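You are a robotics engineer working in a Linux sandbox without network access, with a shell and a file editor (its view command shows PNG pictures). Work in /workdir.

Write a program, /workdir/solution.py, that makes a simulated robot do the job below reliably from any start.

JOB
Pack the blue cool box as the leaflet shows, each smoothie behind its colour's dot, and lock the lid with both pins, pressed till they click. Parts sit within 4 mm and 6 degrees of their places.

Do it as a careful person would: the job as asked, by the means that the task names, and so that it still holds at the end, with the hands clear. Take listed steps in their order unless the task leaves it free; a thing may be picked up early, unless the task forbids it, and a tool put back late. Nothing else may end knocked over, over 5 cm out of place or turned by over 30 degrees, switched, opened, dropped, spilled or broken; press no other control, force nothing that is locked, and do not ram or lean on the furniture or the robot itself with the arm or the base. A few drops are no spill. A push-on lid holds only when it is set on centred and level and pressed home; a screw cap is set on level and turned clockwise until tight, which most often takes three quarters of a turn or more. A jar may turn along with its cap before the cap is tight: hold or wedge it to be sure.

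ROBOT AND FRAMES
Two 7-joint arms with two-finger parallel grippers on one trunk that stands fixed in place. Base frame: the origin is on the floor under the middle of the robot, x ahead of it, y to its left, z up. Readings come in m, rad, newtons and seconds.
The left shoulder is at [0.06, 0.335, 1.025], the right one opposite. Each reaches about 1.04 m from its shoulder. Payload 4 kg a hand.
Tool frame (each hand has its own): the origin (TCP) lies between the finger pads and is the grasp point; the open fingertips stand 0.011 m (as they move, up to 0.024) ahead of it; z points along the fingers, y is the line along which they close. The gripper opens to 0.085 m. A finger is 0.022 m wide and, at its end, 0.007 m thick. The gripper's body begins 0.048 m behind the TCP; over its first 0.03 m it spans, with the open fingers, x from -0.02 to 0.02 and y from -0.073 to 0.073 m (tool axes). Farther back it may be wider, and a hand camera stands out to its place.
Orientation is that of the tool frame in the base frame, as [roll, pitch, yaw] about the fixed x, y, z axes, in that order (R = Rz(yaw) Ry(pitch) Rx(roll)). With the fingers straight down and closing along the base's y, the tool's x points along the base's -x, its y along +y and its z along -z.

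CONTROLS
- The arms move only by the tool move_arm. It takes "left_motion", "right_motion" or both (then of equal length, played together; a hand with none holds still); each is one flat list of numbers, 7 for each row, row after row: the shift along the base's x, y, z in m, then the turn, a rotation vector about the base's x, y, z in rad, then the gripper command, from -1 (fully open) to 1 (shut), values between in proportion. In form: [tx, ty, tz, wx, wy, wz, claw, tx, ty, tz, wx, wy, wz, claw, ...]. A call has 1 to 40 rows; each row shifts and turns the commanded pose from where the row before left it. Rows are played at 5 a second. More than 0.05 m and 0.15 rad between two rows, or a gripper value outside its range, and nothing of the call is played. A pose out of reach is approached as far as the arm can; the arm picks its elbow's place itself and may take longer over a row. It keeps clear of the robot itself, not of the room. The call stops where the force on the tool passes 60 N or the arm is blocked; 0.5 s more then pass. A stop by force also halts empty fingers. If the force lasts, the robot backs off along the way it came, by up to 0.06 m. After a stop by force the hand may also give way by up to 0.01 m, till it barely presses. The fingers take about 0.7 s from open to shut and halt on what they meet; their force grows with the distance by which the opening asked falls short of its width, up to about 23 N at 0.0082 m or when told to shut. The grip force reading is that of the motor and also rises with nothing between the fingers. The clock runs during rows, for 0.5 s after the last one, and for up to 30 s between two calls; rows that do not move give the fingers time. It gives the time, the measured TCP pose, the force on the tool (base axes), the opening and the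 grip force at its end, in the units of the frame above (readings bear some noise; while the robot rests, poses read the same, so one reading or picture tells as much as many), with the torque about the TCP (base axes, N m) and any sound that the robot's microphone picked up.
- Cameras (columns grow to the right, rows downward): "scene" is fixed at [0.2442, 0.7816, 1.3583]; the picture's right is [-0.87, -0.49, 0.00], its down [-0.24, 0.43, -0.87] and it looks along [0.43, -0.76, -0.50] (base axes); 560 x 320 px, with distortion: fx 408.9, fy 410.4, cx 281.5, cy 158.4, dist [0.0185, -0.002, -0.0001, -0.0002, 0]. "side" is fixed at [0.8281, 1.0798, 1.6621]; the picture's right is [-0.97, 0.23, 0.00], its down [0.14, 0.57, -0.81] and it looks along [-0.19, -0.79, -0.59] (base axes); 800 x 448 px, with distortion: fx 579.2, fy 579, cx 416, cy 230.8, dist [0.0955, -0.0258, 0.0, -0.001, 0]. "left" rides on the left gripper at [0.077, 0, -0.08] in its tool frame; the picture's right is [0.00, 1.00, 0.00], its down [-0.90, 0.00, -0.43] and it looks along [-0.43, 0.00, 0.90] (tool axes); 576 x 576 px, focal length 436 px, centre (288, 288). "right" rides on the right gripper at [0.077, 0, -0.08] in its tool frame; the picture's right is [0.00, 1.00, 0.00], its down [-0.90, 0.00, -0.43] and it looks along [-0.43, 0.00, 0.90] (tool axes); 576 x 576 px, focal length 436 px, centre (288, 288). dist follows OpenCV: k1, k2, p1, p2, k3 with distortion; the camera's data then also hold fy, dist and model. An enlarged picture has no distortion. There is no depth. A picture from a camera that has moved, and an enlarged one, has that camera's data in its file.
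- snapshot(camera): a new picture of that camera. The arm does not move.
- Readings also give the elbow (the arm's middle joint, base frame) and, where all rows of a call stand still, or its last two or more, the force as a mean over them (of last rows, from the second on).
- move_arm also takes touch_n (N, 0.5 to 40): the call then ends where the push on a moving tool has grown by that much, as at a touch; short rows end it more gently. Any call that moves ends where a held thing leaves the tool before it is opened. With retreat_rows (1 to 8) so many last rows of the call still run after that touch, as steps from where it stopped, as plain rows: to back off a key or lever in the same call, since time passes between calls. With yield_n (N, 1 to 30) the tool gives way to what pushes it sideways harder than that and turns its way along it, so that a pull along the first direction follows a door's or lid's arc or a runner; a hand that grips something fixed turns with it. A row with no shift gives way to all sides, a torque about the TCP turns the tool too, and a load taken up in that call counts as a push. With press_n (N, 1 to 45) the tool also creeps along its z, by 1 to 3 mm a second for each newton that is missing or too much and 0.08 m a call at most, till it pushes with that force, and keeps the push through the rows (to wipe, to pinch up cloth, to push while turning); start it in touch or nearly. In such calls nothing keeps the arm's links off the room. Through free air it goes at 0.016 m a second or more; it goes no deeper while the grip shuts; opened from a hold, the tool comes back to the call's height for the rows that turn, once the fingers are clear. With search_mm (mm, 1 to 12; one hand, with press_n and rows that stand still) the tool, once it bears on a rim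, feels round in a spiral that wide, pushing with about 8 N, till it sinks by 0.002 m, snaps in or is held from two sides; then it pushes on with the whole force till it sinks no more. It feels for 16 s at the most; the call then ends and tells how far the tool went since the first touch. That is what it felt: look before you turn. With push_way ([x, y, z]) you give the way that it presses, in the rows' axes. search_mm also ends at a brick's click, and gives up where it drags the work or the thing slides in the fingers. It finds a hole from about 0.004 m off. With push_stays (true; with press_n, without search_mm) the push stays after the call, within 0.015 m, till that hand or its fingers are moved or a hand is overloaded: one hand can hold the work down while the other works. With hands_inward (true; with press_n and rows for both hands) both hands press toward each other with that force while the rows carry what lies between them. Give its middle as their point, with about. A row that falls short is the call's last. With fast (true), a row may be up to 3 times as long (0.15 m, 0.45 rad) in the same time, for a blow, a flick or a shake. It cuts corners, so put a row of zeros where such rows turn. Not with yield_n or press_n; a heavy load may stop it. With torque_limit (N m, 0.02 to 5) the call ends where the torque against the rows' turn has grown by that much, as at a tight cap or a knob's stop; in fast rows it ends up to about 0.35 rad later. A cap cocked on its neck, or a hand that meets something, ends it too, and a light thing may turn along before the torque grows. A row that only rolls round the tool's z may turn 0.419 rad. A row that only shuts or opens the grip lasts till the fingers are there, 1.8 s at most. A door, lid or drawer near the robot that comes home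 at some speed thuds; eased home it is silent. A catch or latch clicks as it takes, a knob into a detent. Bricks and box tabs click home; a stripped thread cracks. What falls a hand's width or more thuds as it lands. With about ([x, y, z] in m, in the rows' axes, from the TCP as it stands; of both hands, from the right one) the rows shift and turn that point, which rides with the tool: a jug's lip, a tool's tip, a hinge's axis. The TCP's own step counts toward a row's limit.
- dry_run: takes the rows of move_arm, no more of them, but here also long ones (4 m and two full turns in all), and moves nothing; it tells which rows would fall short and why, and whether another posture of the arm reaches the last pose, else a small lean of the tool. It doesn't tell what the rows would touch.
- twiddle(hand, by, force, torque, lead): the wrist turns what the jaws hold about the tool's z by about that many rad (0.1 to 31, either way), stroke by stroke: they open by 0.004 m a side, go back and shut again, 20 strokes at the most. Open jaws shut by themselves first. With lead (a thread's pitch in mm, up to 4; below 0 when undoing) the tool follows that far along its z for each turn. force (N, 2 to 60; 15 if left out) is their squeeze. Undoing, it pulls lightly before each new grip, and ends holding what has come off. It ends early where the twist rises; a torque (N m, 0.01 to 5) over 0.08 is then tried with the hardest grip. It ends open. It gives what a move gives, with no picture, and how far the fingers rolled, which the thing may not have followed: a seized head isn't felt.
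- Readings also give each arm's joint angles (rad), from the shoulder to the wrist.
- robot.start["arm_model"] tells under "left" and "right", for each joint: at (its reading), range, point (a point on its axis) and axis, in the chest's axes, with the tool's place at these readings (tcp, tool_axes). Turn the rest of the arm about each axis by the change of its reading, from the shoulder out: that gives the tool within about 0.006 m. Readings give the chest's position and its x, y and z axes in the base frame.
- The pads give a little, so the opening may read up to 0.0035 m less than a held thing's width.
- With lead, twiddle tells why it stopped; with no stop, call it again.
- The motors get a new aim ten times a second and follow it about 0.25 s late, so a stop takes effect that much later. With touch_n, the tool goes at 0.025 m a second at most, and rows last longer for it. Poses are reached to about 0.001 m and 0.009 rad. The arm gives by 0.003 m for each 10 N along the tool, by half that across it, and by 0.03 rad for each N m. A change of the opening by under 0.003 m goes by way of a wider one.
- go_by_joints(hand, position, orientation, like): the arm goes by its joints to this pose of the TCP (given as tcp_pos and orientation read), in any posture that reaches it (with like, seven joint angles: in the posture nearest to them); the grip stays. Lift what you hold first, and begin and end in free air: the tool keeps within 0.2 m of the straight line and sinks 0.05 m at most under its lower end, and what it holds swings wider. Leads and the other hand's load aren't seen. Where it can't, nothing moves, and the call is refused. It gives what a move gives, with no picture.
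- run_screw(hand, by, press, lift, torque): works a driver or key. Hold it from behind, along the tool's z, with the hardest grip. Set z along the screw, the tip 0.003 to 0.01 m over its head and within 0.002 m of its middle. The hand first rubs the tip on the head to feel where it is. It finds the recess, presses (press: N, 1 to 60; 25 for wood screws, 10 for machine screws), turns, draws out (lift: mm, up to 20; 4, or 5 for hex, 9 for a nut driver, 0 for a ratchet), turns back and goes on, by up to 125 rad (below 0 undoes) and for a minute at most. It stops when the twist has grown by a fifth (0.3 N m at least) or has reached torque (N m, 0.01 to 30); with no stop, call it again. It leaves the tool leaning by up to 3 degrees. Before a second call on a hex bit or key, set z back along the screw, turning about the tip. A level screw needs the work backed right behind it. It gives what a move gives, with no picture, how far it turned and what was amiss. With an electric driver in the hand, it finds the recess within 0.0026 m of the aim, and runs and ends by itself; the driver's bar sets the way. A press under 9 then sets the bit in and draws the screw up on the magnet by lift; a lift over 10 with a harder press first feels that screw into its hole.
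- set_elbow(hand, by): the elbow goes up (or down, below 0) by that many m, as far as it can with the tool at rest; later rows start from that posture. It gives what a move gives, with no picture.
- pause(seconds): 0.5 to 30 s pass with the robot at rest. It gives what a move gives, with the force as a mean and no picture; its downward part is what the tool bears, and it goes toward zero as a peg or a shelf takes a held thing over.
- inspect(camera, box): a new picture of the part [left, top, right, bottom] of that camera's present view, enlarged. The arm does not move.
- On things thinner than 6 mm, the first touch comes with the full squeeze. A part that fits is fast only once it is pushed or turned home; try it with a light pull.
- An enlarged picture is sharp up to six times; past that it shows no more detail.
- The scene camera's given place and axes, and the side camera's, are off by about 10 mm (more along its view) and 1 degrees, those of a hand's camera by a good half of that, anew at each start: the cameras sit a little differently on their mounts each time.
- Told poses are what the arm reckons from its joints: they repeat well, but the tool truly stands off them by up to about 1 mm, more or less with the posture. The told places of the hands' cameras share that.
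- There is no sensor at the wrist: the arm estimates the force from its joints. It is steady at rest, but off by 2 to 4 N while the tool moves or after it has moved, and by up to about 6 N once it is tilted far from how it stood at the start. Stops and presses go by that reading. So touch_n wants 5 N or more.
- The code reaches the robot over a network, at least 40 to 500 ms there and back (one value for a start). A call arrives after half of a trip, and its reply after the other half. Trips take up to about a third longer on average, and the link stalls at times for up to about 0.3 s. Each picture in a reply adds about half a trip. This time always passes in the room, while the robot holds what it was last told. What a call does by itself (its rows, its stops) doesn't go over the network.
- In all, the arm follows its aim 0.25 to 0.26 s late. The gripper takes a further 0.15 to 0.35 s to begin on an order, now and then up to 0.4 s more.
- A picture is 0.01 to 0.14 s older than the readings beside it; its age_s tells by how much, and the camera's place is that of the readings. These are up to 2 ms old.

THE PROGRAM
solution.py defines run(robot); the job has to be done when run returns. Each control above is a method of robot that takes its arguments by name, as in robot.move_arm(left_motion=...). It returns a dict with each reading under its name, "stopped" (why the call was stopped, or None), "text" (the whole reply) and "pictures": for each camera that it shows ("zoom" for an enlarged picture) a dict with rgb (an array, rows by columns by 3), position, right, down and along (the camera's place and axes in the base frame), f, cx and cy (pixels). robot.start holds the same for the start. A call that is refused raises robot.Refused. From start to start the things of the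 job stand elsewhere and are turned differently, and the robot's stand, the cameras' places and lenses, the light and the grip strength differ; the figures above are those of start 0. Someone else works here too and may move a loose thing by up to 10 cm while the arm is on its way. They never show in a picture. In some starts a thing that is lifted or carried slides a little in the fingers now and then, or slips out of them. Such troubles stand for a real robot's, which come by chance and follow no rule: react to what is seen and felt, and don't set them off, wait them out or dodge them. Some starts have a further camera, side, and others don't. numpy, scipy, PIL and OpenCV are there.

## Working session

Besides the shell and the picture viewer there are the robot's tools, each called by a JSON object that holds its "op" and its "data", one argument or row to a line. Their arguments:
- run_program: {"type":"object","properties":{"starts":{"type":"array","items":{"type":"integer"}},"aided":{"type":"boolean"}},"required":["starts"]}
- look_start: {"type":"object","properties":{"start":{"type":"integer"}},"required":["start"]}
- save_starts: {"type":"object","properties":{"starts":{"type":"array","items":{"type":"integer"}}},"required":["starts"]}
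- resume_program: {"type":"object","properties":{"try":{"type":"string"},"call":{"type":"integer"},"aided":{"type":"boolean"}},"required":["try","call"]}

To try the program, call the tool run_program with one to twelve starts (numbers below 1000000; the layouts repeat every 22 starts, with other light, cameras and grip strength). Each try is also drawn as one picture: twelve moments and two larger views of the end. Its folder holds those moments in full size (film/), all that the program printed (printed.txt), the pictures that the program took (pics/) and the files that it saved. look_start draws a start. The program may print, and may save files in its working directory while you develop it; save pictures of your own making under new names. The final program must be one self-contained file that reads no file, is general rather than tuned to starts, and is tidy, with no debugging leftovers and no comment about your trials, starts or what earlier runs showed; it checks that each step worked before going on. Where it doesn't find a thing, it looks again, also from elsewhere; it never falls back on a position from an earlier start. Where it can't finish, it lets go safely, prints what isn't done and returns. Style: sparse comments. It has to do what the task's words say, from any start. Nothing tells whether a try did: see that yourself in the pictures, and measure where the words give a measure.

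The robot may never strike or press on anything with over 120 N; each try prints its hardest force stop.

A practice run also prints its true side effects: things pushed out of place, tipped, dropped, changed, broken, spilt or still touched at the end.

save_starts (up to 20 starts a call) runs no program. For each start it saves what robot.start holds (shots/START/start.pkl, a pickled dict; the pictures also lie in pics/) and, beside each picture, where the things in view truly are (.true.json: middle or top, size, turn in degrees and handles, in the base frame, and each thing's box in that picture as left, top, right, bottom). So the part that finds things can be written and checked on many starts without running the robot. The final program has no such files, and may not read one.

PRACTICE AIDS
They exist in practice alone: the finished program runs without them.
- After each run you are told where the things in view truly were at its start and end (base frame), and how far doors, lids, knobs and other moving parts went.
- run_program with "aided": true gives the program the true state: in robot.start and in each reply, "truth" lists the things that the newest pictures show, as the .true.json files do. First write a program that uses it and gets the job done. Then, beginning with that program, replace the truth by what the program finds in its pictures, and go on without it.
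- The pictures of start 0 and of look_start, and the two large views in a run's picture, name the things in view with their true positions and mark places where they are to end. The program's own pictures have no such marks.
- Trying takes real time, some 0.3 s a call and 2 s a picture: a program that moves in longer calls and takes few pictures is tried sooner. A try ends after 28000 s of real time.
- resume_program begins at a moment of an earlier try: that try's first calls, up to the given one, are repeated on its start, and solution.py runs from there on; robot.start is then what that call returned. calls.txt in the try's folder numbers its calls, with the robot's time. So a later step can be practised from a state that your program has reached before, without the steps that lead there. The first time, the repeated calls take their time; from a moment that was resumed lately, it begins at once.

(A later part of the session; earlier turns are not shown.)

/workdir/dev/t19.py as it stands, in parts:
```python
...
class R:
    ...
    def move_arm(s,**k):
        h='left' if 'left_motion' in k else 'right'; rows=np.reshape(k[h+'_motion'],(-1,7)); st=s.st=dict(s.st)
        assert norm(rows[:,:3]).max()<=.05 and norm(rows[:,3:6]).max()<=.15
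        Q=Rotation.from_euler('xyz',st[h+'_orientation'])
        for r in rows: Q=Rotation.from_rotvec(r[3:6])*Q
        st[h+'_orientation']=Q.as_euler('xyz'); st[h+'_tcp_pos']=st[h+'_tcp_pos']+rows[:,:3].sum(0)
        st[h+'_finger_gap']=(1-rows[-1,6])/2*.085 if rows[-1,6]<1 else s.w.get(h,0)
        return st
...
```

View /workdir/dev/a.png

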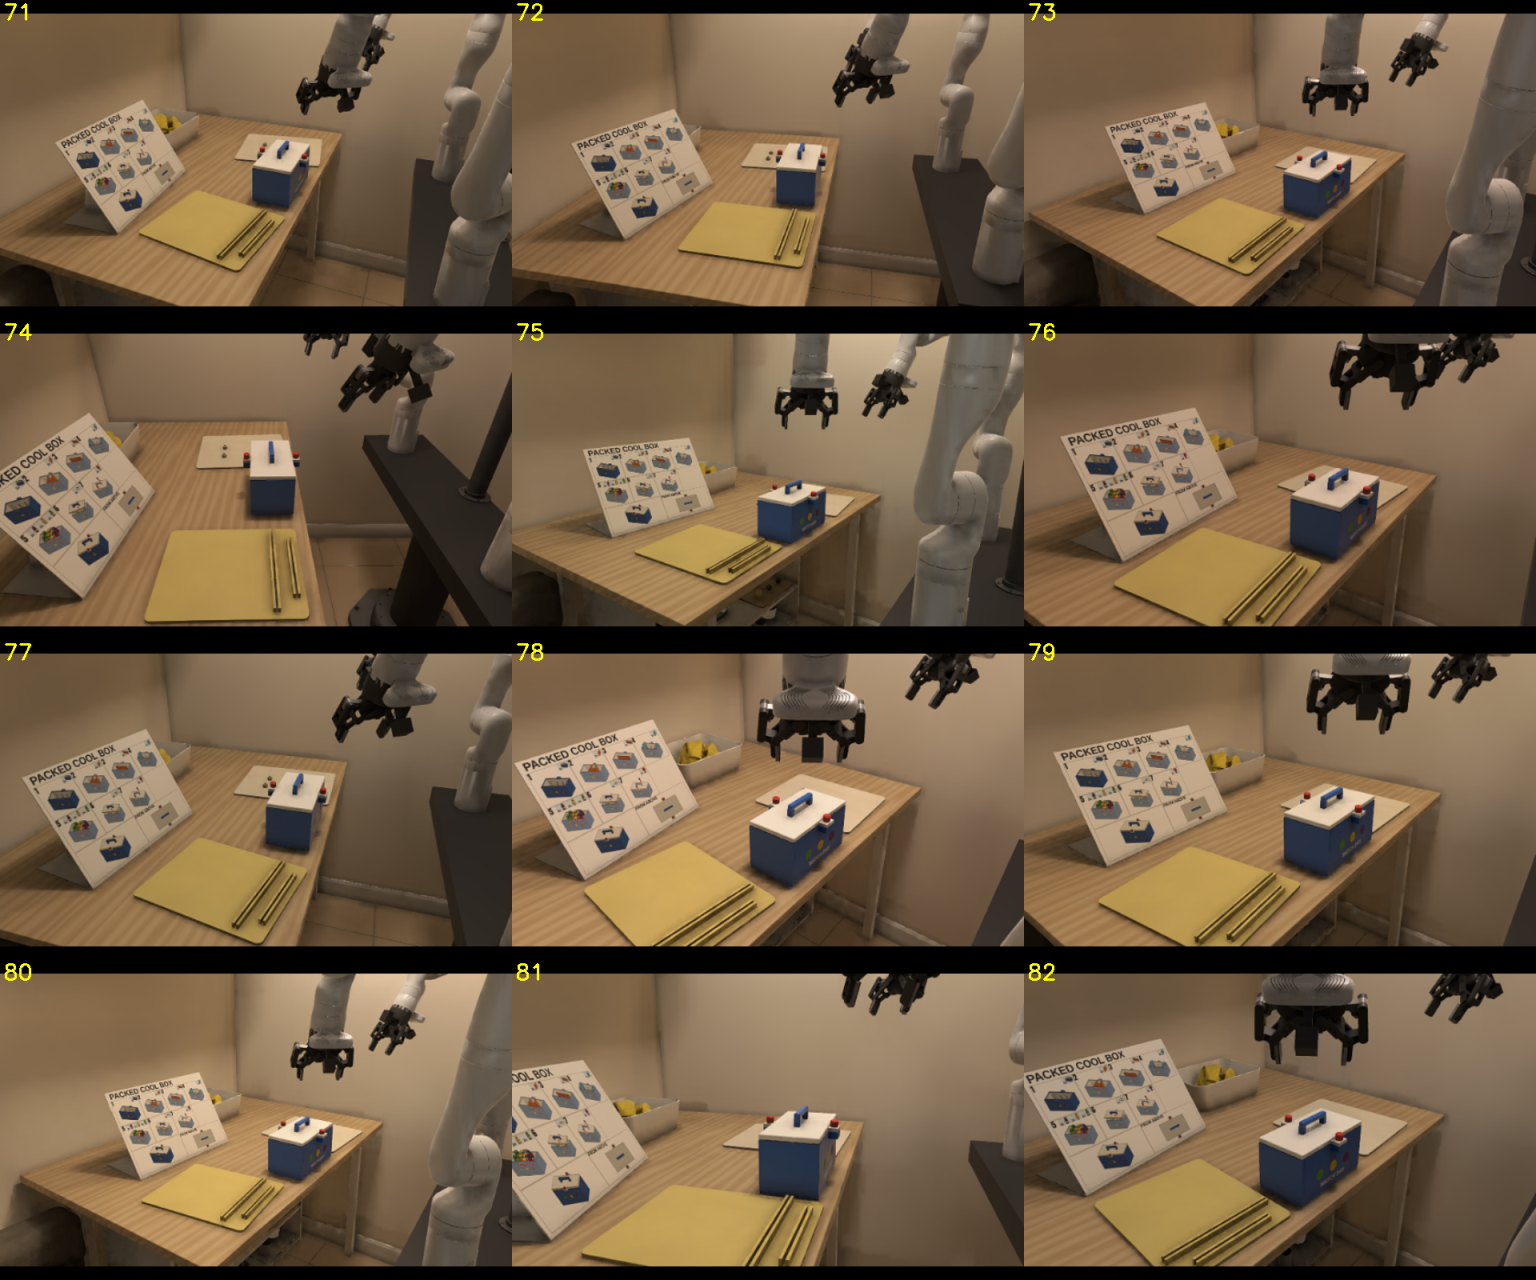

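```bash
cd /workdir && python3 - <<'EOF'
import glob,collections
C=collections.Counter(); odd=[]
for f in sorted(glob.glob('runs/0[123]*/calls.txt')):
    if f[5:8] not in('015','019','020','027','032'): continue
    c=[l.split()[3] for l in open(f) if len(l.split())>3]
    s=''.join({'move_arm':'m','dry_run':'d','snapshot':'s','inspect':'i'}.get(k,'') for k in c)
    tail=s[s.rindex('i'):]; C[tail]+=1
    if tail.count('m')>6: odd.append((f[5:-10],tail))
print(C,odd)
EOF
grep -ah " press t.*touch_n" runs/0{15,20}_*/printed.txt | sed 's/.*t [0-9.]* \[[0-9.]*, [-0-9.]*, \([0-9.]*\)\].* F \(\[[^]]*\]\).*touch_n.: \([0-9]*\)}\(.\{0,28\}\).*/\1 \2 \3 \4/' | awk '{print $1,$5,$6,$7}' | sort | uniq -c | head -40; cp solution.py old/final_032.py; cat > solution.py <<'EOF'
def run(robot):
    r=robot.start
    print(r['text'][:1200])
    for c in('scene','left'):
        print([(t['name'],t['centre'],t.get('foot_top_z'),t['tilt']) for t in robot.snapshot(camera=c)['truth'] if 'pin' in t['name'] or 'box' in t['name']])
    r=robot.move_arm(right_motion=[0,0,-.002,0,0,0,1]*10,touch_n=40)
    print([l for l in r['text'].split('\n') if not l.startswith(('left','chest'))])
    r=robot.move_arm(right_motion=[0,0,.02,0,0,0,1]*3)
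    print([(t['name'],t['centre'],t.get('foot_top_z'),t['tilt']) for t in robot.snapshot(camera='scene')['truth'] if 'pin' in t['name'] or 'box' in t['name']])
EOF
```

```text
Counter({'imdmmmmmdm': 53, 'imm': 2, 'imdmmmmmmmmmdm': 1}) [('015_start28', 'imdmmmmmdm'), ('015_start29', 'imdmmmmmdm'), ('015_start30', 'imdmmmmmdm'), ('015_start31', 'imdmmmmmdm'), ('015_start32', 'imdmmmmmdm'), ('015_start33', 'imdmmmmmdm'), ('015_start34', 'imdmmmmmdm'), ('015_start35', 'imdmmmmmdm'), ('015_start36', 'imdmmmmmdm'), ('015_start37', 'imdmmmmmdm'), ('015_start38', 'imdmmmmmdm'), ('015_start39', 'imdmmmmmdm'), ('019_start1050', 'imdmmmmmdm'), ('019_start40', 'imdmmmmmdm'), ('019_start41', 'imdmmmmmdm'), ('019_start42', 'imdmmmmmdm'), ('019_start43', 'imdmmmmmdm'), ('019_start44', 'imdmmmmmdm'), ('019_start45', 'imdmmmmmdm'), ('019_start47', 'imdmmmmmdm'), ('019_start48', 'imdmmmmmdm'), ('019_start49', 'imdmmmmmdm'), ('020_start46', 'imdmmmmmdm'), ('020_start52', 'imdmmmmmdm'), ('020_start53', 'imdmmmmmdm'), ('020_start54', 'imdmmmmmdm'), ('020_start55', 'imdmmmmmdm'), ('020_start56', 'imdmmmmmdm'), ('020_start57', 'imdmmmmmdm'), ('020_start58', 'imdmmmmmdm'), ('027_start59', 'imdmmmmmdm'), ('027_start60', 'imdmmmmmdm'), ('027_start61', 'imdmmmmmdm'), ('027_start62', 'imdmmmmmdm'), ('027_start63', 'imdmmmmmdm'), ('027_start64', 'imdmmmmmdm'), ('027_start65', 'imdmmmmmdm'), ('027_start66', 'imdmmmmmdm'), ('027_start67', 'imdmmmmmdm'), ('027_start68', 'imdmmmmmdm'), ('027_start69', 'imdmmmmmdm'), ('027_start70', 'imdmmmmmdm'), ('032_start71', 'imdmmmmmdm'), ('032_start72', 'imdmmmmmdm'), ('032_start73', 'imdmmmmmdm'), ('032_start74', 'imdmmmmmmmmmdm'), ('032_start75', 'imdmmmmmdm'), ('032_start76', 'imdmmmmmdm'), ('032_start77', 'imdmmmmmdm'), ('032_start78', 'imdmmmmmdm'), ('032_start79',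 'imdmmmmmdm'), ('032_start80', 'imdmmmmmdm'), ('032_start81', 'imdmmmmmdm'), ('032_start82', 'imdmmmmmdm')]
      1 0.9079 18 ['heard: snap']
      1 0.9083 18 ['heard: snap',
      1 0.9083 18 ['heard: snap']
      1 0.9084 18 ['heard: snap']
      1 0.9085 18 ['heard: snap']
      2 0.9086 18 ['heard: snap',
      1 0.9087 18 ['heard: snap',
      1 0.9087 18 ['heard: snap']
      2 0.9088 18 ['heard: snap']
      2 0.9089 18 ['heard: snap',
      2 0.9089 18 ['heard: snap']
      1 0.909 18 ['heard: snap',
      3 0.909 18 ['heard: snap']
      1 0.9091 18 ['heard: snap',
      3 0.9091 18 ['heard: snap']
      4 0.9092 18 ['heard: snap',
      1 0.9092 18 ['heard: snap']
      2 0.9093 18 ['heard: snap',
      2 0.9093 18 ['heard: snap']
      2 0.9094 18 ['heard: snap',
      1 0.9095 18 ['heard: snap',
      1 0.9096 18 ['heard: snap',
      1 0.9096 18 ['heard: snap']
      1 0.9097 18 ['heard: snap',
      1 0.9101 18 ['heard: snap']
      1 0.9104 18 ['heard: snap',
```

{"op": "resume_program", "data": {
  "try": "032_start74",
  "call": 636,
  "aided": true
}}

```text
start 74: the program ran to its end; ended at 1173 s after 5 calls; force stops 0; side effects: none; picture: runs/033_start74/film.png
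truly, at the start (base frame, m): blue cool box middle [0.801, 0.018, 0.801], turned -85.0 degrees; short divider middle [0.591, 0.375, 0.785], turned -89.0 degrees; short divider middle [0.593, 0.239, 0.785], turned -89.0 degrees; long divider middle [0.547, 0.306, 0.785], turned -89.0 degrees; ice pack middle [0.642, 0.376, 0.799], turned 1.0 degrees; ice pack middle [0.644, 0.24, 0.799], turned 1.0 degrees; green smoothie bottle middle [0.571, -0.236, 0.799], turned -87.0 degrees; green smoothie bottle middle [0.656, -0.232, 0.799], turned -87.0 degrees; yellow smoothie bottle middle [0.574, -0.321, 0.799], turned -87.0 degrees; yellow smoothie bottle middle [0.659, -0.317, 0.799], turned -87.0 degrees; purple smoothie bottle middle [0.578, -0.406, 0.799], turned -87.0 degrees; purple smoothie bottle middle [0.663, -0.402, 0.799], turned -87.0 degrees; cool box lid middle [0.775, 0.31, 0.772], turned -89.0 degrees; locking pin middle [0.757, -0.256, 0.766], turned -87.0 degrees; locking pin middle [0.76, -0.326, 0.766], turned -87.0 degrees; yellow packing board middle [0.693, 0.308, 0.751], turned -89.0 degrees
truly, at the end (base frame, m): blue cool box middle [0.587, -0.018, 0.801], turned -90.0 degrees; short divider middle [0.586, 0.008, 0.79], turned 0.0 degrees; short divider middle [0.587, -0.045, 0.79], turned 0.0 degrees; long divider middle [0.587, -0.018, 0.79], turned -89.0 degrees; ice pack middle [0.588, 0.074, 0.804], turned -90.0 degrees; ice pack middle [0.587, -0.113, 0.804], turned -90.0 degrees; green smoothie bottle middle [0.56, 0.035, 0.804], turned -85.0 degrees; green smoothie bottle middle [0.614, 0.035, 0.804], turned -57.0 degrees; yellow smoothie bottle middle [0.56, -0.017, 0.804], turned -88.0 degrees; yellow smoothie bottle middle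 [0.613, -0.016, 0.804], turned -88.0 degrees; purple smoothie bottle middle [0.561, -0.069, 0.804], turned -84.0 degrees; purple smoothie bottle middle [0.614, -0.071, 0.804], turned -87.0 degrees; cool box lid middle [0.586, -0.019, 0.881], turned -90.0 degrees; locking pin middle [0.513, -0.019, 0.867], turned -87.0 degrees; locking pin middle [0.66, -0.017, 0.867], turned -90.0 degrees; cream packing board middle [0.689, -0.319, 0.751], turned -87.0 degrees
time: 1168.1
left_tcp_pos: [0.4171, 0.2173, 1.1233]
left_orientation: [3.14, 0.529, 2.176]
left_wrist_force: [-1.2, -0.6, 1.2]
left_wrist_torque: [0.21, -0.14, 0.15]
left_finger_gap: 0.0851
left_gripper_force: 0.2
left_joint angles: [0.86, -0.173, 0.778, 1.857, -0.323, 1.086, -2.142]
left_elbow: [0.0208, 0.386, 1.4399]
right_tcp_pos: [0.6561, -0.0197, 0.9096]
right_orientation: [3.141, -0.057, -0.004]
right_wrist_force: [-3.7, -3.2, 23.8]
right_wrist_torque: [-0.21, -0.09, 0.08]
right_finger_gap: 0.0
right_gripper_force: 18.8
right_joint angles: [0.55, 0.963, 0.18, 0.759, -0.124, 1.375, -0.431]
right_elbow: [0.358, -0.1539, 1.2638]
right joints allow a turn about the tool's z of: [2.793, -3.84]
chest position: [-0.0007, -0.0001, 1.0248]
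chest axes: [[1.0, 0.0, 0.0007], [0.0, 1.0, 0.0001], [-0.0007, -0.0001, 1.0]]
heard: snap
[('blue cool box', [0.587, -0.018, 0.802], [0.74, 0.864], 1), ('cool box lid', [0.588, -0.018, 0.882], [0.857, 0.907], 1), ('locking pin', [0.514, -0.019, 0.869], [0.85, 0.887], 1), ('locking pin', [0.662, -0.017, 0.868], [0.848, 0.887], 7)]
[('blue cool box', [0.587, -0.018, 0.802], [0.74, 0.864], 1), ('cool box lid', [0.588, -0.018, 0.882], [0.857, 0.907], 1), ('locking pin', [0.514, -0.019, 0.869], [0.85, 0.887], 1), ('locking pin', [0.662, -0.017, 0.868], [0.848, 0.887], 7)]
['time: 1171.4', 'right_tcp_pos: [0.6633, -0.0216, 0.9071]', 'right_orientation: [-3.135, -0.086, -0.009]', 'right_wrist_force: [0.8, -5.6, 42.3]', 'right_wrist_torque: [-0.32, -0.25, 0.13]', 'right_finger_gap: 0.0', 'right_gripper_force: 19.3', 'right_joint angles: [0.548, 0.956, 0.182, 0.784, -0.122, 1.33, -0.431]', 'right_elbow: [0.357, -0.1551, 1.2658]', "right joints allow a turn about the tool's z of: [2.793, -3.84]"]
[('blue cool box', [0.587, -0.018, 0.801], [0.74, 0.862], 0), ('cool box lid', [0.586, -0.019, 0.881], [0.857, 0.905], 0), ('locking pin', [0.513, -0.019, 0.867], [0.849, 0.885], 1), ('locking pin', [0.66, -0.017, 0.867], [0.849, 0.886], 3)]
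```

```bash
cd /workdir && cp old/final_032.py solution.py && cmp solution.py runs/032_start82/solution.py && echo restored
```

```text
restored
```

```bash
cd /workdir && cmp solution.py old/final_032.py && echo identical && wc -l solution.py && python3 -m py_compile solution.py && echo compiles && grep -n -i -E "truth|open\(|pickle|imwrite|\.save|debug|TODO" solution.py; grep -n "#" solution.py | head -60; grep -n "^import\|^from" solution.py
```

```text
identical
1581 solution.py
compiles
917:        self.todo = leaflet(SMOOTHIES)
1111:        self.todo = leaflet(self.read_dots())
1123:        missing = [place.kind for place in self.todo]
1137:        wanted = 1 if self.loose else sum(place.kind is kind for place in self.todo)
1153:        self.find(self.todo[0].kind)
1154:        if self.todo[0].kind in SMOOTHIES:
1155:            self.todo[:-3] = sorted(self.todo[:-3], key=rank)
1156:        return self.todo[0]
1292:        self.todo.insert(0, self.packed.pop())
1293:        choice = self.choose(self.todo[0], [self.in_box(self.todo[0])])
1537:            self.todo[:0] = lost
1551:        place = self.todo[0]
1558:        self.packed.append(self.todo.pop(0))
1568:        while self.todo:
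1570:                raise Trouble(f'the {self.todo[0].kind.name} could not be put in its place')
1581:        print(f'Stopped: {trouble}. Not done: {", ".join(place.kind.name for place in job.todo)}.')
26:# The box's frame: origin under its middle, x from the dotted side to the back, y along it.
38:# Geometry
183:# The parts. A part's frame has its origin under its middle and y along its length.
355:# Vision. Colours are told by the logs of red and blue over green, and of green over white.
702:# The arms
874:# The job
990:    # The box
1113:    # Finding and taking parts
1364:    # Carrying parts and putting them in
5:from collections import namedtuple
6:from contextlib import suppress
7:from itertools import product
9:import cv2
10:import numpy as np
11:from numpy.linalg import inv
12:from scipy.ndimage import gaussian_filter1d
13:from scipy.spatial.transform import Rotation
```

```bash
cd /workdir && cat src/e_job.py
```

```text
# The job

WORKPLACE, HALFWAY, SIDING = (0.585, -0.02), (0.66, -0.02), (0.745, -0.02)
LANE = solids(block((62.6, 235), 115.4, (0, 121.5)))
LOOKOUTS = [(0.67, 0.27), (0.67, -0.32), (0.64, -0.02), (0.84, -0.3), (0.72, 0.52), (0.82, 0.1)]
NEAR_EDGE = 0.57
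HOVER = 0.06
LID_PLACE = Part(LID, shift(0, 0, RIM - 0.004))
ENTRY = {LID: 0.004, PIN: 0.021}
PROUD = {SHORT: 0.004, LONG: 0.005, LID: 0.003, PIN: 0.013}


def leaflet(smoothies):
    """The parts in their order and at their places in the box; smoothies are given from right to left."""
    across = turn(z=np.pi / 2)
    return [*(Part(SHORT, shift(0, s * CELL / 2, FLOOR) @ across) for s in (-1, 1)),
            Part(LONG, shift(0, 0, FLOOR)),
            *(Part(ICE, shift(0, s * POCKET, FLOOR) @ across) for s in (-1, 1)),
            *(Part(smoothies[k], shift(s * CELL / 2, (k - 1) * CELL, FLOOR)) for k in (2, 1, 0) for s in (-1, 1)),
            LID_PLACE,
            *(Part(PIN, shift(s * LUG, 0, 0.11)) for s in (-1, 1))]


def rolled(lean, roll):
    return tool(0, lean) @ turn(z=-roll * DEG)


def backed(T, distance):
    return T @ shift(0, 0, -distance)


def prising(corner, facing, gap, angle, slant, clear=0.0):
    """The tool pose with a fingertip at the end of a short divider that rises by the angle from the corner."""
    tip = corner @ turn(x=-angle * DEG) @ shift(0, -0.1005 - clear, 0.001) @ turn(x=(angle + slant) * DEG)
    return tip @ shift(0, -gap / 2 - 0.007, 0.001) @ backed(facing, fingertips(gap))


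class Job:
    def __init__(self, robot):
        self.left, self.right = self.arms = Arm(robot, 'left'), Arm(robot, 'right')
        self.left.other, self.right.other = self.right, self.left
        self.worker = self.left
        self.box = None
        self.todo = leaflet(SMOOTHIES)
        self.packed, self.loose, self.stands = [], [], []
        self.boards = {}
        self.upsets = self.fumbles = self.shoves = 0

    @property
    def table(self):
        return USUAL_TABLE if self.box is None else self.box[2, 3]

    @property
    def level(self):
        return self.table + 0.22

    @property
    def open_space(self):
        return np.r_[max(WORKPLACE, SIDING, key=lambda site: norm(site - at(self.box)[:2])), self.table]

    def box_is_at(self, site):
        return norm(site - at(self.box)[:2]) < 0.012 and abs(heading(self.box)) < 5 * DEG

    def is_over_box(self, part):
        return np.all(abs(at(inv(self.box), part.middle)[:2]) < (0.063, 0.116))

    def is_flat_in_box(self, part):
        return part.kind is SHORT and self.is_over_box(part) and part.centre[2] < self.table + FLOOR + 0.009

    def is_packed(self, part):
        """True for a sighting that lies inside a packed part of its colour."""
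        return any(within((part.centre + 0.012 * UP)[None], self.in_box(place).solids, 0.004)[0]
                   for place in self.packed if place.kind.colour == part.kind.colour)

    def in_box(self, place):
        return Part(place.kind, self.box @ place.pose)

    def obstacles(self, but=None):
        parts = [self.in_box(place) for place in self.packed] + [part for part in self.loose if part is not but]
        return np.vstack([self.box @ BOX, *self.stands, *(part.solids for part in parts)])

    def ground(self, part):
        """What the part lies on, and the boards where they stand higher than that."""
        foot = part.corners[:, 2].min()
        boards = self.boards.values() if foot < self.table + 0.0045 else ()
        return np.vstack([raised(solids(block(2000, 2000, (-100, -1))), foot), *boards])

    def forget_parts(self):
        self.loose = []
        self.upsets += 1

    def go(self, arm, goal):
        if not arm.travel(goal, self.level):
            raise Trouble(f'the {arm.name} arm cannot get to where it is needed')

    def looks(self, arm, point, distance, facings):
        goals = (arm.drawn_in(arm.aimed(point, distance, facing)) for facing in facings)
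        return [arm.look() for goal in goals if arm.travel(goal, self.level)]

    def looks_down(self, arm, point):
        return self.looks(arm, point, 0.38, [rolled(17, roll * arm.side) for roll in (105, 0, -105)])

    def post(self, arm):
        """Takes the arm aside, to where it watches the box."""
        goal = arm.aimed([*WORKPLACE, self.table + RIM + 0.02], 0.48, tool(125 * arm.side, -30))
        if norm(at(goal) - at(arm.pose)) > 0.015:
            self.go(arm, goal)

    def employ(self, arm):
        self.post(arm.other)
        self.worker = arm
        return arm

    def watch(self, arm):
        return arm.look(at(self.box, block(80, 120, (50, 200))))

    # The box

    def reference(self, play):
        """What shows where the box is: its rim, or the lid once that is on."""
        guess = box_guess(self.box, play)
        return guess._replace(edges=LID.edges, pose=self.box @ LID_PLACE.pose) if LID_PLACE in self.packed else guess

    def follow_box(self, views, reach):
        guess = self.reference(reach / MM)
        pose, share, _ = track(views, [guess], reach)[0]
        if share < 0.45:
            return False
        self.box = pose @ inv(guess.pose) @ self.box
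        return True

    def first_sighting(self):
        arm = self.left
        for x, y in [(0.78, 0.0)] * 2 + LOOKOUTS:
            views = self.looks(arm, [x, y, self.table + RIM], 0.34, [tool(-20, 40)])
            box = spot_box(views[0], self.table) if views else None
            if box is not None:
                facings = [tool(-65, 40) @ turn(z=20 * DEG), tool(5, 48) @ turn(z=-25 * DEG)]
                views += self.looks(arm, at(box, RIM * UP), 0.3, facings)
                self.box = calibrate(arm, [(box, views)], 20)
                if self.box is not None:
                    return self.box, views
        raise Trouble('the box was not found')

    def find_box(self, arm):
        """Where the box is seen nowhere, something may cover its rim; it is checked again before each use."""
        last = self.box
        if self.follow_box([arm.other.look()], 0.006):
            return
        for x, y in sorted(LOOKOUTS, key=lambda p: norm(p - at(last)[:2])):
            views = self.looks_down(arm, [x, y, self.table + RIM])
            if LID_PLACE in self.packed:
                lids = find_parts([LID], views, [x, y, self.table + RIM - 0.01], BOX[:0], False)
                poses = [lid.pose @ turn(z=np.pi * (lid.pose[0, 0] < 0)) @ inv(LID_PLACE.pose) for lid in lids]
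            else:
                poses = [spot_box(view, self.table) for view in views]
            for pose in poses:
                if pose is not None:
                    self.box = shift(at(pose)[:2], self.table) @ turn(z=heading(pose))
                    if self.follow_box(views, 0.012):
                        return
        self.box = last

    def slide_box(self, arm, site):
        """Slides the box by its front lug; at the workplace both hands reach straight down into it."""
        def look_at_box():
            if not self.follow_box([arm.look()], 0.016):
                raise Trouble('the box is not where it was')

        holds = [shift(-0.08, 0, 0.114) @ backed(tool(0, lean), 0.012) for lean in (25, 35, 45)]
        for _ in range(4):
            if self.box_is_at(site):
                return
            goal = shift(site, self.table)
            hold = min(holds, key=lambda G: arm.strain(self.box @ G, raised(self.box @ G, HOVER), goal @ G))
            self.go(arm, raised(self.box @ hold, HOVER))
            look_at_box()
            arm.grip(0.06)
            arm.move(raised(self.box @ hold, 0.035))
            if not arm.move(self.box @ hold, step=0.005, touch_n=10):
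                arm.move(backed(arm.pose, 0.003))
            arm.grip(0)
            if abs(arm.gap - 0.032) < 0.005:
                carried = inv(arm.pose) @ self.box
                arm.move(goal @ inv(carried), step=0.015)
                self.box = shift(at(arm.pose @ carried)[:2], self.table) @ turn(z=heading(arm.pose @ carried))
            arm.grip(0.06)
            arm.move(raised(arm.pose, HOVER))
            arm.grip(FULL_GAP)
            look_at_box()
        raise Trouble('the box could not be slid to where it is needed')

    def study_box(self, arm, facings, earlier, play):
        """Calibrates the arm's camera on the box at the workplace."""
        for _ in range(3):
            views = self.looks(arm, at(self.box, RIM * UP), 0.25, facings)
            self.post(arm)
            views.append(self.watch(arm))
            box = calibrate(arm, earlier + [(self.box, views)], play)
            if box is not None:
                self.box = box
                return
            self.find_box(self.employ(self.left))
            self.slide_box(self.left, WORKPLACE)
            self.employ(arm)
        raise Trouble(f'the pictures of the {arm.name} hand do not agree on the box')

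    def read_dots(self):
        """The smoothies in the order of the dots, from right to left."""
        views = [self.watch(arm) for arm in self.arms]
        patch = np.stack(np.mgrid[0:1, -16:17, 40:90], -1).reshape(-1, 3) * MM
        for facing in (tool(0, 70), tool(0, -10), None):
            scores = np.zeros((3, 3))
            for view, k, j in product(views, range(3), range(3)):
                face = np.sign(at(inv(self.box), at(view.pose))[0])
                points = at(self.box, patch + [face * 0.0626, (k - 1) * CELL, 0])
                scores[k, j] = max(scores[k, j], view.values(view.mask(SMOOTHIES[j].colour), points).mean())
            if len(set(scores.argmax(1))) == 3 and scores.max(1).min() > 0.04:
                return [SMOOTHIES[j] for j in scores.argmax(1)]
            if facing is not None:
                views += self.looks(self.employ(self.left), at(self.box, 0.07 * UP), 0.28, [facing])
        raise Trouble('the dots on the box could not be read')

    def set_up(self):
        for arm in (self.left, self.right):
            arm.move(shift([0.42, 0.33 * arm.side, 1.08] - at(arm.pose)) @ arm.pose, step=0.04)
        for _ in range(4):
            sighting = self.first_sighting()
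            try:
                self.slide_box(self.left, WORKPLACE)
                break
            except Trouble as trouble:
                print(f'{trouble}; looking again.')
        else:
            raise Trouble('the box could not be drawn near')
        self.study_box(self.left, [tool(0, 25), tool(-90, 10), tool(90)], [sighting], 20)
        self.study_box(self.right, [tool(10, 30), tool(90, 10), tool(-90)], [], 1)
        self.todo = leaflet(self.read_dots())

    # Finding and taking parts

    def survey(self, x, y):
        centre = np.array([x, y, self.table])
        if self.upsets:
            centre += at(turn(z=2.4 * self.upsets), [0.025, 0, 0])
        views = self.looks_down(self.employ(self.left if y > -0.1 else self.right), centre + 0.04 * UP)
        board = spot_rectangle(views[0], 'wood', (0.17, 0.14), self.table + 0.008) if views else None
        if board is not None:
            self.boards['left' if board[1, 3] > 0 else 'right'] = board @ BOARD
        missing = [place.kind for place in self.todo]
        for part in self.loose:
            missing.remove(part.kind)
        for part in find_parts(dict.fromkeys(missing), views, centre, self.obstacles(), self.upsets > 0):
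            if part.kind in missing and not self.is_packed(part):
                missing.remove(part.kind)
                self.loose.append(part)
                stands = np.vstack([BOX[:0], *self.stands])
                if part.kind.stand is not None and part.stands and not within(at(part.pose)[None], stands, 0.02)[0]:
                    self.stands.append(shift(at(part.pose)) @ turn(z=heading(part.pose)) @ part.kind.stand)

    def find(self, kind):
        """The loose parts of a kind; they are looked for on the side of the box first where they belong."""
        side = (0.6, -0.25 if kind.is_round else 0.2)
        wanted = 1 if self.loose else sum(place.kind is kind for place in self.todo)
        for x, y in sorted(LOOKOUTS, key=lambda p: norm(np.subtract(p, side))):
            if sum(part.kind is kind for part in self.loose) < wanted:
                self.survey(x, y)
        parts = [part for part in self.loose if part.kind is kind]
        if not parts:
            raise Trouble(f'no {kind.name} was found')
        return [part for part in parts if self.is_over_box(part)] or parts

    def next_place(self):
        """Among the smoothies, one that is astray in the box comes first and fallen ones come last."""
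        def rank(place):
            ranks = [0 if self.is_over_box(part) else 1 if part.stands else 2
                     for part in self.loose if part.kind is place.kind]
            return min(ranks, default=1)

        self.find(self.todo[0].kind)
        if self.todo[0].kind in SMOOTHIES:
            self.todo[:-3] = sorted(self.todo[:-3], key=rank)
        return self.todo[0]

    def seating(self, arm, hold, width, place):
        """The cost and the best turn of the place for putting in a part that the arm holds so."""
        options = [(np.inf, None)]
        contents = np.vstack([BOX, *(part.solids for part in self.packed)])
        for R in place.kind.turns if hold[2, 2] < -0.6 else ():
            T = shift(WORKPLACE, self.table) @ place.pose @ R @ hold
            cost = arm.strain(T, raised(T, ENTRY.get(place.kind, RIM - FLOOR) + 0.005))
            room = clearance(place.pose @ R @ hold @ hand(width + 0.008), contents) if cost < np.inf else -1
            if room > -0.002:
                options.append((cost + 200 * max(0, 0.003 - room), place.pose @ R))
        return min(options, key=lambda option: option[0])

    def grip_cost(self, arm, part, grip, place, obstacles):
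        T = part.pose @ grip.pose
        cost = arm.strain(T, backed(T, HOVER), raised(T, 0.02)) if T[2, 2] < -0.35 else np.inf
        room = clearance(T @ hand(grip.opening), obstacles) if cost < np.inf else -1
        if room < -0.002:
            return np.inf
        putting_in, _ = self.seating(arm, slanted(grip.pose, -grip.slant), grip.width, place)
        handing_over = 2 + 2 * grip.pose[2, 2] ** 2
        return cost + arm.doubt(T) + 150 * max(0, 0.003 - room) + min(putting_in, handing_over)

    def choose(self, place, parts):
        """The best arm, part and grip, or None where no hand gets at any of the parts."""
        best, least = None, np.inf
        for part, arm in product(parts, self.arms):
            obstacles = np.vstack([self.obstacles(part), self.ground(part)])
            far = norm(part.middle - arm.shoulder) + norm(part.middle - at(self.box))
            for grip in part.kind.grips:
                cost = far + grip.cost + (0 if part.stands else 0.06 * abs(grip.slant))
                if cost < least and arm.doubt(part.pose @ grip.pose) < 1.5:
                    cost += self.grip_cost(arm, part, grip, place, obstacles)
                    if cost < least:
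                        best, least = (arm, part, grip), cost
< truncated lines 321-410 >
...in_lane <= {part}:
            for site in [HALFWAY, WORKPLACE] if in_lane else [SIDING]:
                self.slide_box(self.employ(self.left), site)
        else:
            self.loose.remove(part)
            if not any(self.drag(part, pull) for pull in self.ways_out(part, place)):
                raise Trouble(f'no hand can get at the {part.kind.name}')
        self.forget_parts()

    def unpack(self):
        """Takes hold of the last part again, to be set down on the open table."""
        self.todo.insert(0, self.packed.pop())
        choice = self.choose(self.todo[0], [self.in_box(self.todo[0])])
        if choice and self.hover(self.employ(choice[0]), *choice[1:]):
            self.take(*choice)
            self.worker.origin = None

    def push_to_wall(self, arm, corner, facing, gap, slant, clear):
        """Feels for the floor behind a flat divider and pushes it into the corner; gives the corner as felt."""
        behind = prising(corner, facing, gap, 0, slant, clear)
        arm.grip(gap)
        arm.move(raised(behind, 0.015), raised(behind, -0.005), step=0.004, touch_n=6)
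        floor = arm.pose[2, 3] - behind[2, 3] + 0.001
        if floor > 0.003:
            raise Trouble('the fingers met something in the box')
        corner = raised(corner, floor)
        arm.move(raised(behind, floor), prising(corner, facing, gap, 0, slant), step=0.005, touch_n=14)
        return corner

    def prise(self, part):
        """Tips a short divider up from the floor of the box against an end wall, and catches it as it falls back."""
        arm = self.employ(self.right if at(inv(self.box), part.centre)[1] > 0 else self.left)
        end, gap = turn(z=np.pi * (arm is self.left)), 0.044
        corner, facing = self.box @ end @ shift(0, 0.108, FLOOR), end @ shift(0.015, 0, 0) @ tool(0, 7)
        clear = -at(inv(corner), part.corners)[:, 1].min() - 0.096
        self.go(arm, raised(prising(corner, facing, 0, 0, -9, clear), RIM))
        corner = self.push_to_wall(arm, corner, facing, 0, -9, clear)
        arm.move(prising(corner, facing, gap, 5, -2, 0.012))
        corner = self.push_to_wall(arm, corner, facing, gap, -2, 0.013)
        arm.move(*(prising(corner, facing, gap, angle, 0.56 * angle - 2) for angle in range(0, 76, 3)),
                 prising(corner, facing, gap, 74, 50, 0.011), touch_n=20)
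        arm.move(prising(corner, facing, gap, 68, 40, -0.008), step=0.004, touch_n=10)
        arm.grip(0)
        if not 0.0012 < arm.gap < 0.008:
            raise Trouble(f'the fingers did not get the {part.kind.name}')
        flat = shift(0, -0.0515, 0) @ frame(*np.round((inv(corner) @ part.pose)[:3, :3]).T) @ shift(-part.kind.middle)
        held = inv(arm.pose) @ corner @ turn(x=-50 * DEG) @ flat
        arm.held, arm.origin = Part(part.kind, shift(0, -held[1, 3], 0) @ held), None
        arm.move(backed(arm.pose, HOVER), step=0.015)

    def pick(self, place):
        for _ in range(8):
            parts = self.find(place.kind)
            patience = 3 if self.is_over_box(parts[0]) else 2
            choice = self.choose(place, [part for part in parts if part.stands or self.fumbles < patience])
            if choice is None and self.shoves >= 6:
                break
            if choice is None and self.is_flat_in_box(parts[0]):
                if self.packed:
                    self.unpack()
                    raise Trouble('the packed divider was in the way')
                if abs(parts[0].pose[1, 1]) > 0.7:
                    self.loose.remove(parts[0])
                    return self.prise(parts[0])
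            if choice is None:
                self.make_room(parts[0], place)
                continue
            arm, part, grip = choice
            square = backed(part.pose @ slanted(grip.pose, -grip.slant), HOVER)
            pull = at(arm.drawn_in(square, 0.02)) - at(square)
            if not self.hover(self.employ(arm), part, grip):
                arm.misses += [part.pose @ grip.pose] * 2
            elif grip.slant and part.stands and norm(pull) > 0.015:
                self.draw_nearer(arm, part, grip, pull)
                self.loose.remove(part)
            else:
                self.fumbles += 1
                self.take(arm, part, grip)
                self.fumbles = 0
                self.loose.remove(part)
                return self.lift(arm)
        raise Trouble(f'no hand can get at the {place.kind.name}')

    # Carrying parts and putting them in

    def lift(self, arm):
        """Takes a part that stands at the table's near edge inward as it rises."""
        inward = shift(0.045, 0, 0.035)
        if arm.load.middle[0] < NEAR_EDGE and clearance(inward @ arm.load.solids, self.obstacles()) > 0.008:
            arm.move(raised(arm.pose, 0.022), inward @ arm.pose, step=0.015)

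    def carry(self, arm, goal):
        hanging = max(T[2, 3] - at(T, arm.held.corners)[:, 2].min() for T in (arm.pose, goal))
        swung = min(hanging + 0.03, norm(arm.held.corners).max())
        if not arm.travel(goal, heights(self.obstacles())[1] + 0.014 + swung, step=0.03):
            raise Trouble(f'the {arm.held.kind.name} could not be carried on')

    def measure(self, arm, views, others=()):
        """Finds how the part lies in the hand now: it may have slid, or swung round between the pads."""
        pads = arm.pose @ shift(0, 0, fingertips(arm.gap) - 0.008)
        guess = Guess(arm.held.kind.edges, arm.load.pose, pads, [3, 0.7, 5, 0.3, 2, 0.3], [self.obstacles()])
        guess = likeliest(views, guess, slips(views, arm.load, pads), 0.01)
        (pose, share, _), *rest = track(views, [guess, *others], 0.01)
        if share < 0.22:
            raise Trouble(f'the {arm.held.kind.name} is not seen in the hand')
        arm.held = Part(arm.held.kind, inv(arm.pose) @ pose)
        return rest

    def measure_aloft(self, arm):
        self.measure(arm, [arm.look(), arm.other.look(arm.load.middle + block(90, 90, 90))])

    def hand_over(self, giver, place):
        """Gives the part to the other hand, which takes it in a better way."""
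        taker, kind = giver.other, place.kind
        meeting = self.open_space + 0.24 * UP
        self.carry(giver, giver.drawn_in(shift(meeting - giver.load.middle) @ giver.pose))
        self.measure_aloft(giver)
        if self.seating(giver, inv(giver.held.pose), giver.gap, place)[1] is not None:
            return
        options = []
        for grip, lean in product(kind.grips, (-15, -35, 5)):
            pointing = (giver.held.pose @ grip.pose)[:3, 2]
            if abs(pointing[2]) < 0.8 and not grip.slant:
                y, z = unit(pointing - UP) * giver.side, -unit(pointing + UP)
                offer = shift(meeting) @ turn(y=lean * DEG) @ inv(frame(np.cross(y, z), y, z))
                offer = offer @ shift(-giver.held.middle)
                part = Part(kind, offer @ giver.held.pose)
                cost = self.grip_cost(taker, part, grip, place, offer @ hand(giver.gap + 0.008))
                options.append((grip.cost + cost + giver.strain(offer), offer, grip))
        for cost, offer, grip in sorted(options, key=lambda option: option[0])[:6]:
            if cost < np.inf and giver.travel(offer, self.level, step=0.03) and self.hover(taker, giver.load, grip):
                self.take(taker, giver.load, grip)
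                giver.let_go()
                giver.move(backed(giver.pose, 0.09), step=0.02)
                giver.grip(FULL_GAP)
                return self.measure_aloft(self.employ(taker))
        raise Trouble(f'the {kind.name} cannot be handed over')

    def over(self, arm, seat, height):
        """The tool pose that has the held part so high over its seat."""
        return raised(self.box @ seat, height) @ inv(arm.held.pose)

    def line_up(self, arm, seat, entry):
        """Holds the part over its seat and measures both; False where it lies otherwise in the hand than thought."""
        if not self.box_is_at(WORKPLACE):
            aside = shift(0.6, 0.33 * arm.side, self.table + entry + 0.03)
            self.carry(arm, aside @ seat @ inv(arm.held.pose))
            self.slide_box(arm.other, WORKPLACE)
            self.employ(arm)
        before = arm.held
        self.carry(arm, self.over(arm, seat, entry + 0.014))
        reference = self.reference(1 if before.kind is LID else 3)._replace(covers=[arm.load.solids])
        box, = self.measure(arm, [arm.look(), self.watch(arm.other)], [reference])
        if box.share < 0.4:
            raise Trouble('the box is not where it was')
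        self.box = box.pose @ inv(reference.pose) @ self.box
        return norm(arm.held.middle - before.middle) < 0.01 and tilt(inv(before.pose) @ arm.held.pose) < 8 * DEG

    def insert(self, arm, seat, entry, attempt):
        def left_to_go():
            return arm.pose[2, 3] - self.over(arm, seat, 0)[2, 3]

        def is_in():
            """Where the hand itself can go no deeper, the part slides the last bit in its guides."""
            is_hindered = clearance(raised(arm.solids, -0.003), self.obstacles()) < 0.001
            return left_to_go() < (0.011 if arm.held.kind is PIN else 0.03 if is_hindered else 0.005)

        arm.move(self.over(arm, seat, entry + 0.008))
        arm.move(self.over(arm, seat, entry + 0.003))
        arm.move(self.over(arm, seat, -0.003), step=0.005, touch_n=min(6 + attempt, 9))
        if attempt and not is_in():
            arm.play([np.zeros(6)] * 3, press_n=9, search_mm=3, push_way=[0, 0, -1])
            arm.move(raised(arm.pose, 0.002))
            arm.move(raised(arm.pose, -left_to_go() - 0.003), step=0.005, touch_n=8)
        if not is_in():
            arm.move(raised(arm.pose, entry + 0.01 - left_to_go()), step=0.015)
            return False
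        arm.let_go()
        arm.move(raised(arm.pose, self.level - arm.pose[2, 3]), step=0.02)
        arm.grip(FULL_GAP)
        return True

    def bring(self, place):
        self.pick(place)
        entry = ENTRY.get(place.kind, RIM - FLOOR)
        for attempt in range(8):
            arm = self.worker
            _, seat = self.seating(arm, inv(arm.held.pose), arm.gap, place)
            if seat is None:
                self.hand_over(arm, place)
            elif self.line_up(arm, seat, entry) and self.insert(arm, seat, entry, attempt):
                return
        raise Trouble(f'the {place.kind.name} does not go in')

    def looks_at(self, place):
        arm, part = self.employ(self.worker), self.in_box(place)
        top = [*part.middle[:2], part.corners[:, 2].max()]
        return self.looks(arm, top, 0.24, [rolled(20, roll) for roll in (-35, 35)]) + [self.watch(arm.other)]

    def seen_at(self, place, views, changes=()):
        return refine(views, self.in_box(place), [3, 3, 5, 1, 1, 1], 0.008, [self.obstacles()], changes)

    def is_seated(self, place, views):
        has_play = place.kind in SMOOTHIES
        beside = [shift(at(turn(z=way * DEG), [0.008, 0, 0])) for way in AROUND if has_play]
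        seen, match = self.seen_at(place, views, beside)
        off = seen.middle - self.in_box(place).middle
        wide, high = 0.004 if has_play else 0.006, PROUD.get(place.kind, 0.009)
        return match.share > 0.24 and norm(off[:2]) < wide and off[2] < high and tilt(seen.pose) < 6 * DEG

    def press(self, place):
        arm = self.worker
        head = self.box @ place.pose @ shift(0, 0, 0.036) @ backed(tool(0, 3), fingertips(0))
        arm.grip(0)
        self.go(arm, raised(head, 0.02))
        clicks = arm.clicks
        for force in (18, 26, 34):
            arm.move(raised(head, -0.014), step=0.002, touch_n=force)
            arm.move(raised(head, 0.012))
            if arm.clicks > clicks:
                break
        arm.move(raised(head, 0.07))
        arm.grip(FULL_GAP)
        return arm.clicks > clicks

    def clear_hands(self):
        """Sets down what is still held and lifts the hands."""
        for arm in sorted(self.arms, key=lambda arm: arm.held is not None):
            if arm.held:
                with suppress(Trouble):
                    self.carry_back(arm)
            if arm.held:
                with suppress(Trouble):
                    height = arm.load.corners[:, 2].min() - self.table
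                    arm.move(raised(arm.pose, -height - 0.004), step=0.005, touch_n=7)
                arm.let_go()
            if arm.pose[2, 3] < self.level:
                arm.move(arm.drawn_in(raised(arm.pose, self.level - arm.pose[2, 3])))
            arm.grip(FULL_GAP)

    def carry_back(self, arm):
        """Holds the part over where it came from, or else over the open table."""
        goal = arm.origin
        if goal is None:
            foot = np.r_[arm.load.middle[:2], arm.load.corners[:, 2].min()]
            goal = shift(self.open_space - foot) @ arm.pose
        self.post(arm.other)
        self.carry(arm, arm.drawn_in(raised(goal, HOVER)))

    def check_grid(self, views):
        """Takes the long divider out again if a short one is no longer in its place."""
        lost = [place for place in self.packed[:2] if self.seen_at(place, views)[1].share < 0.15]
        if lost:
            self.packed = [place for place in self.packed if place not in lost]
            with suppress(Trouble):
                self.unpack()
            self.todo[:0] = lost
            self.clear_hands()
            self.forget_parts()

    def pack_next(self):
        """One attempt at the next part; True if it is in its place after that."""
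        clicks = sum(arm.clicks for arm in self.arms)
        try:
            self.bring(self.next_place())
        except Trouble as trouble:
            print(f'{trouble}; looking again.')
            self.clear_hands()
            self.forget_parts()
            self.find_box(self.employ(self.worker))
        place = self.todo[0]
        views = self.looks_at(place)
        if not self.is_seated(place, views):
            self.forget_parts()
            return False
        if place.kind is PIN and clicks == sum(arm.clicks for arm in self.arms) and not self.press(place):
            raise Trouble('a pin is in its hole but did not click')
        self.packed.append(self.todo.pop(0))
        self.shoves = 0
        if place.kind is LONG:
            self.check_grid(views)
        if not all(part.stands for part in self.loose):
            self.forget_parts()
        return True

    def do(self):
        self.set_up()
        while self.todo:
            if self.upsets > 40 or not any(self.pack_next() for _ in range(8)):
                raise Trouble(f'the {self.todo[0].kind.name} could not be put in its place')
        self.post(self.worker)


def run(robot):
    job = Job(robot)
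    try:
        job.do()
        print('The cool box is packed and both pins have clicked.')
    except (Trouble, robot.Refused) as trouble:
        job.clear_hands()
        print(f'Stopped: {trouble}. Not done: {", ".join(place.kind.name for place in job.todo)}.')
```

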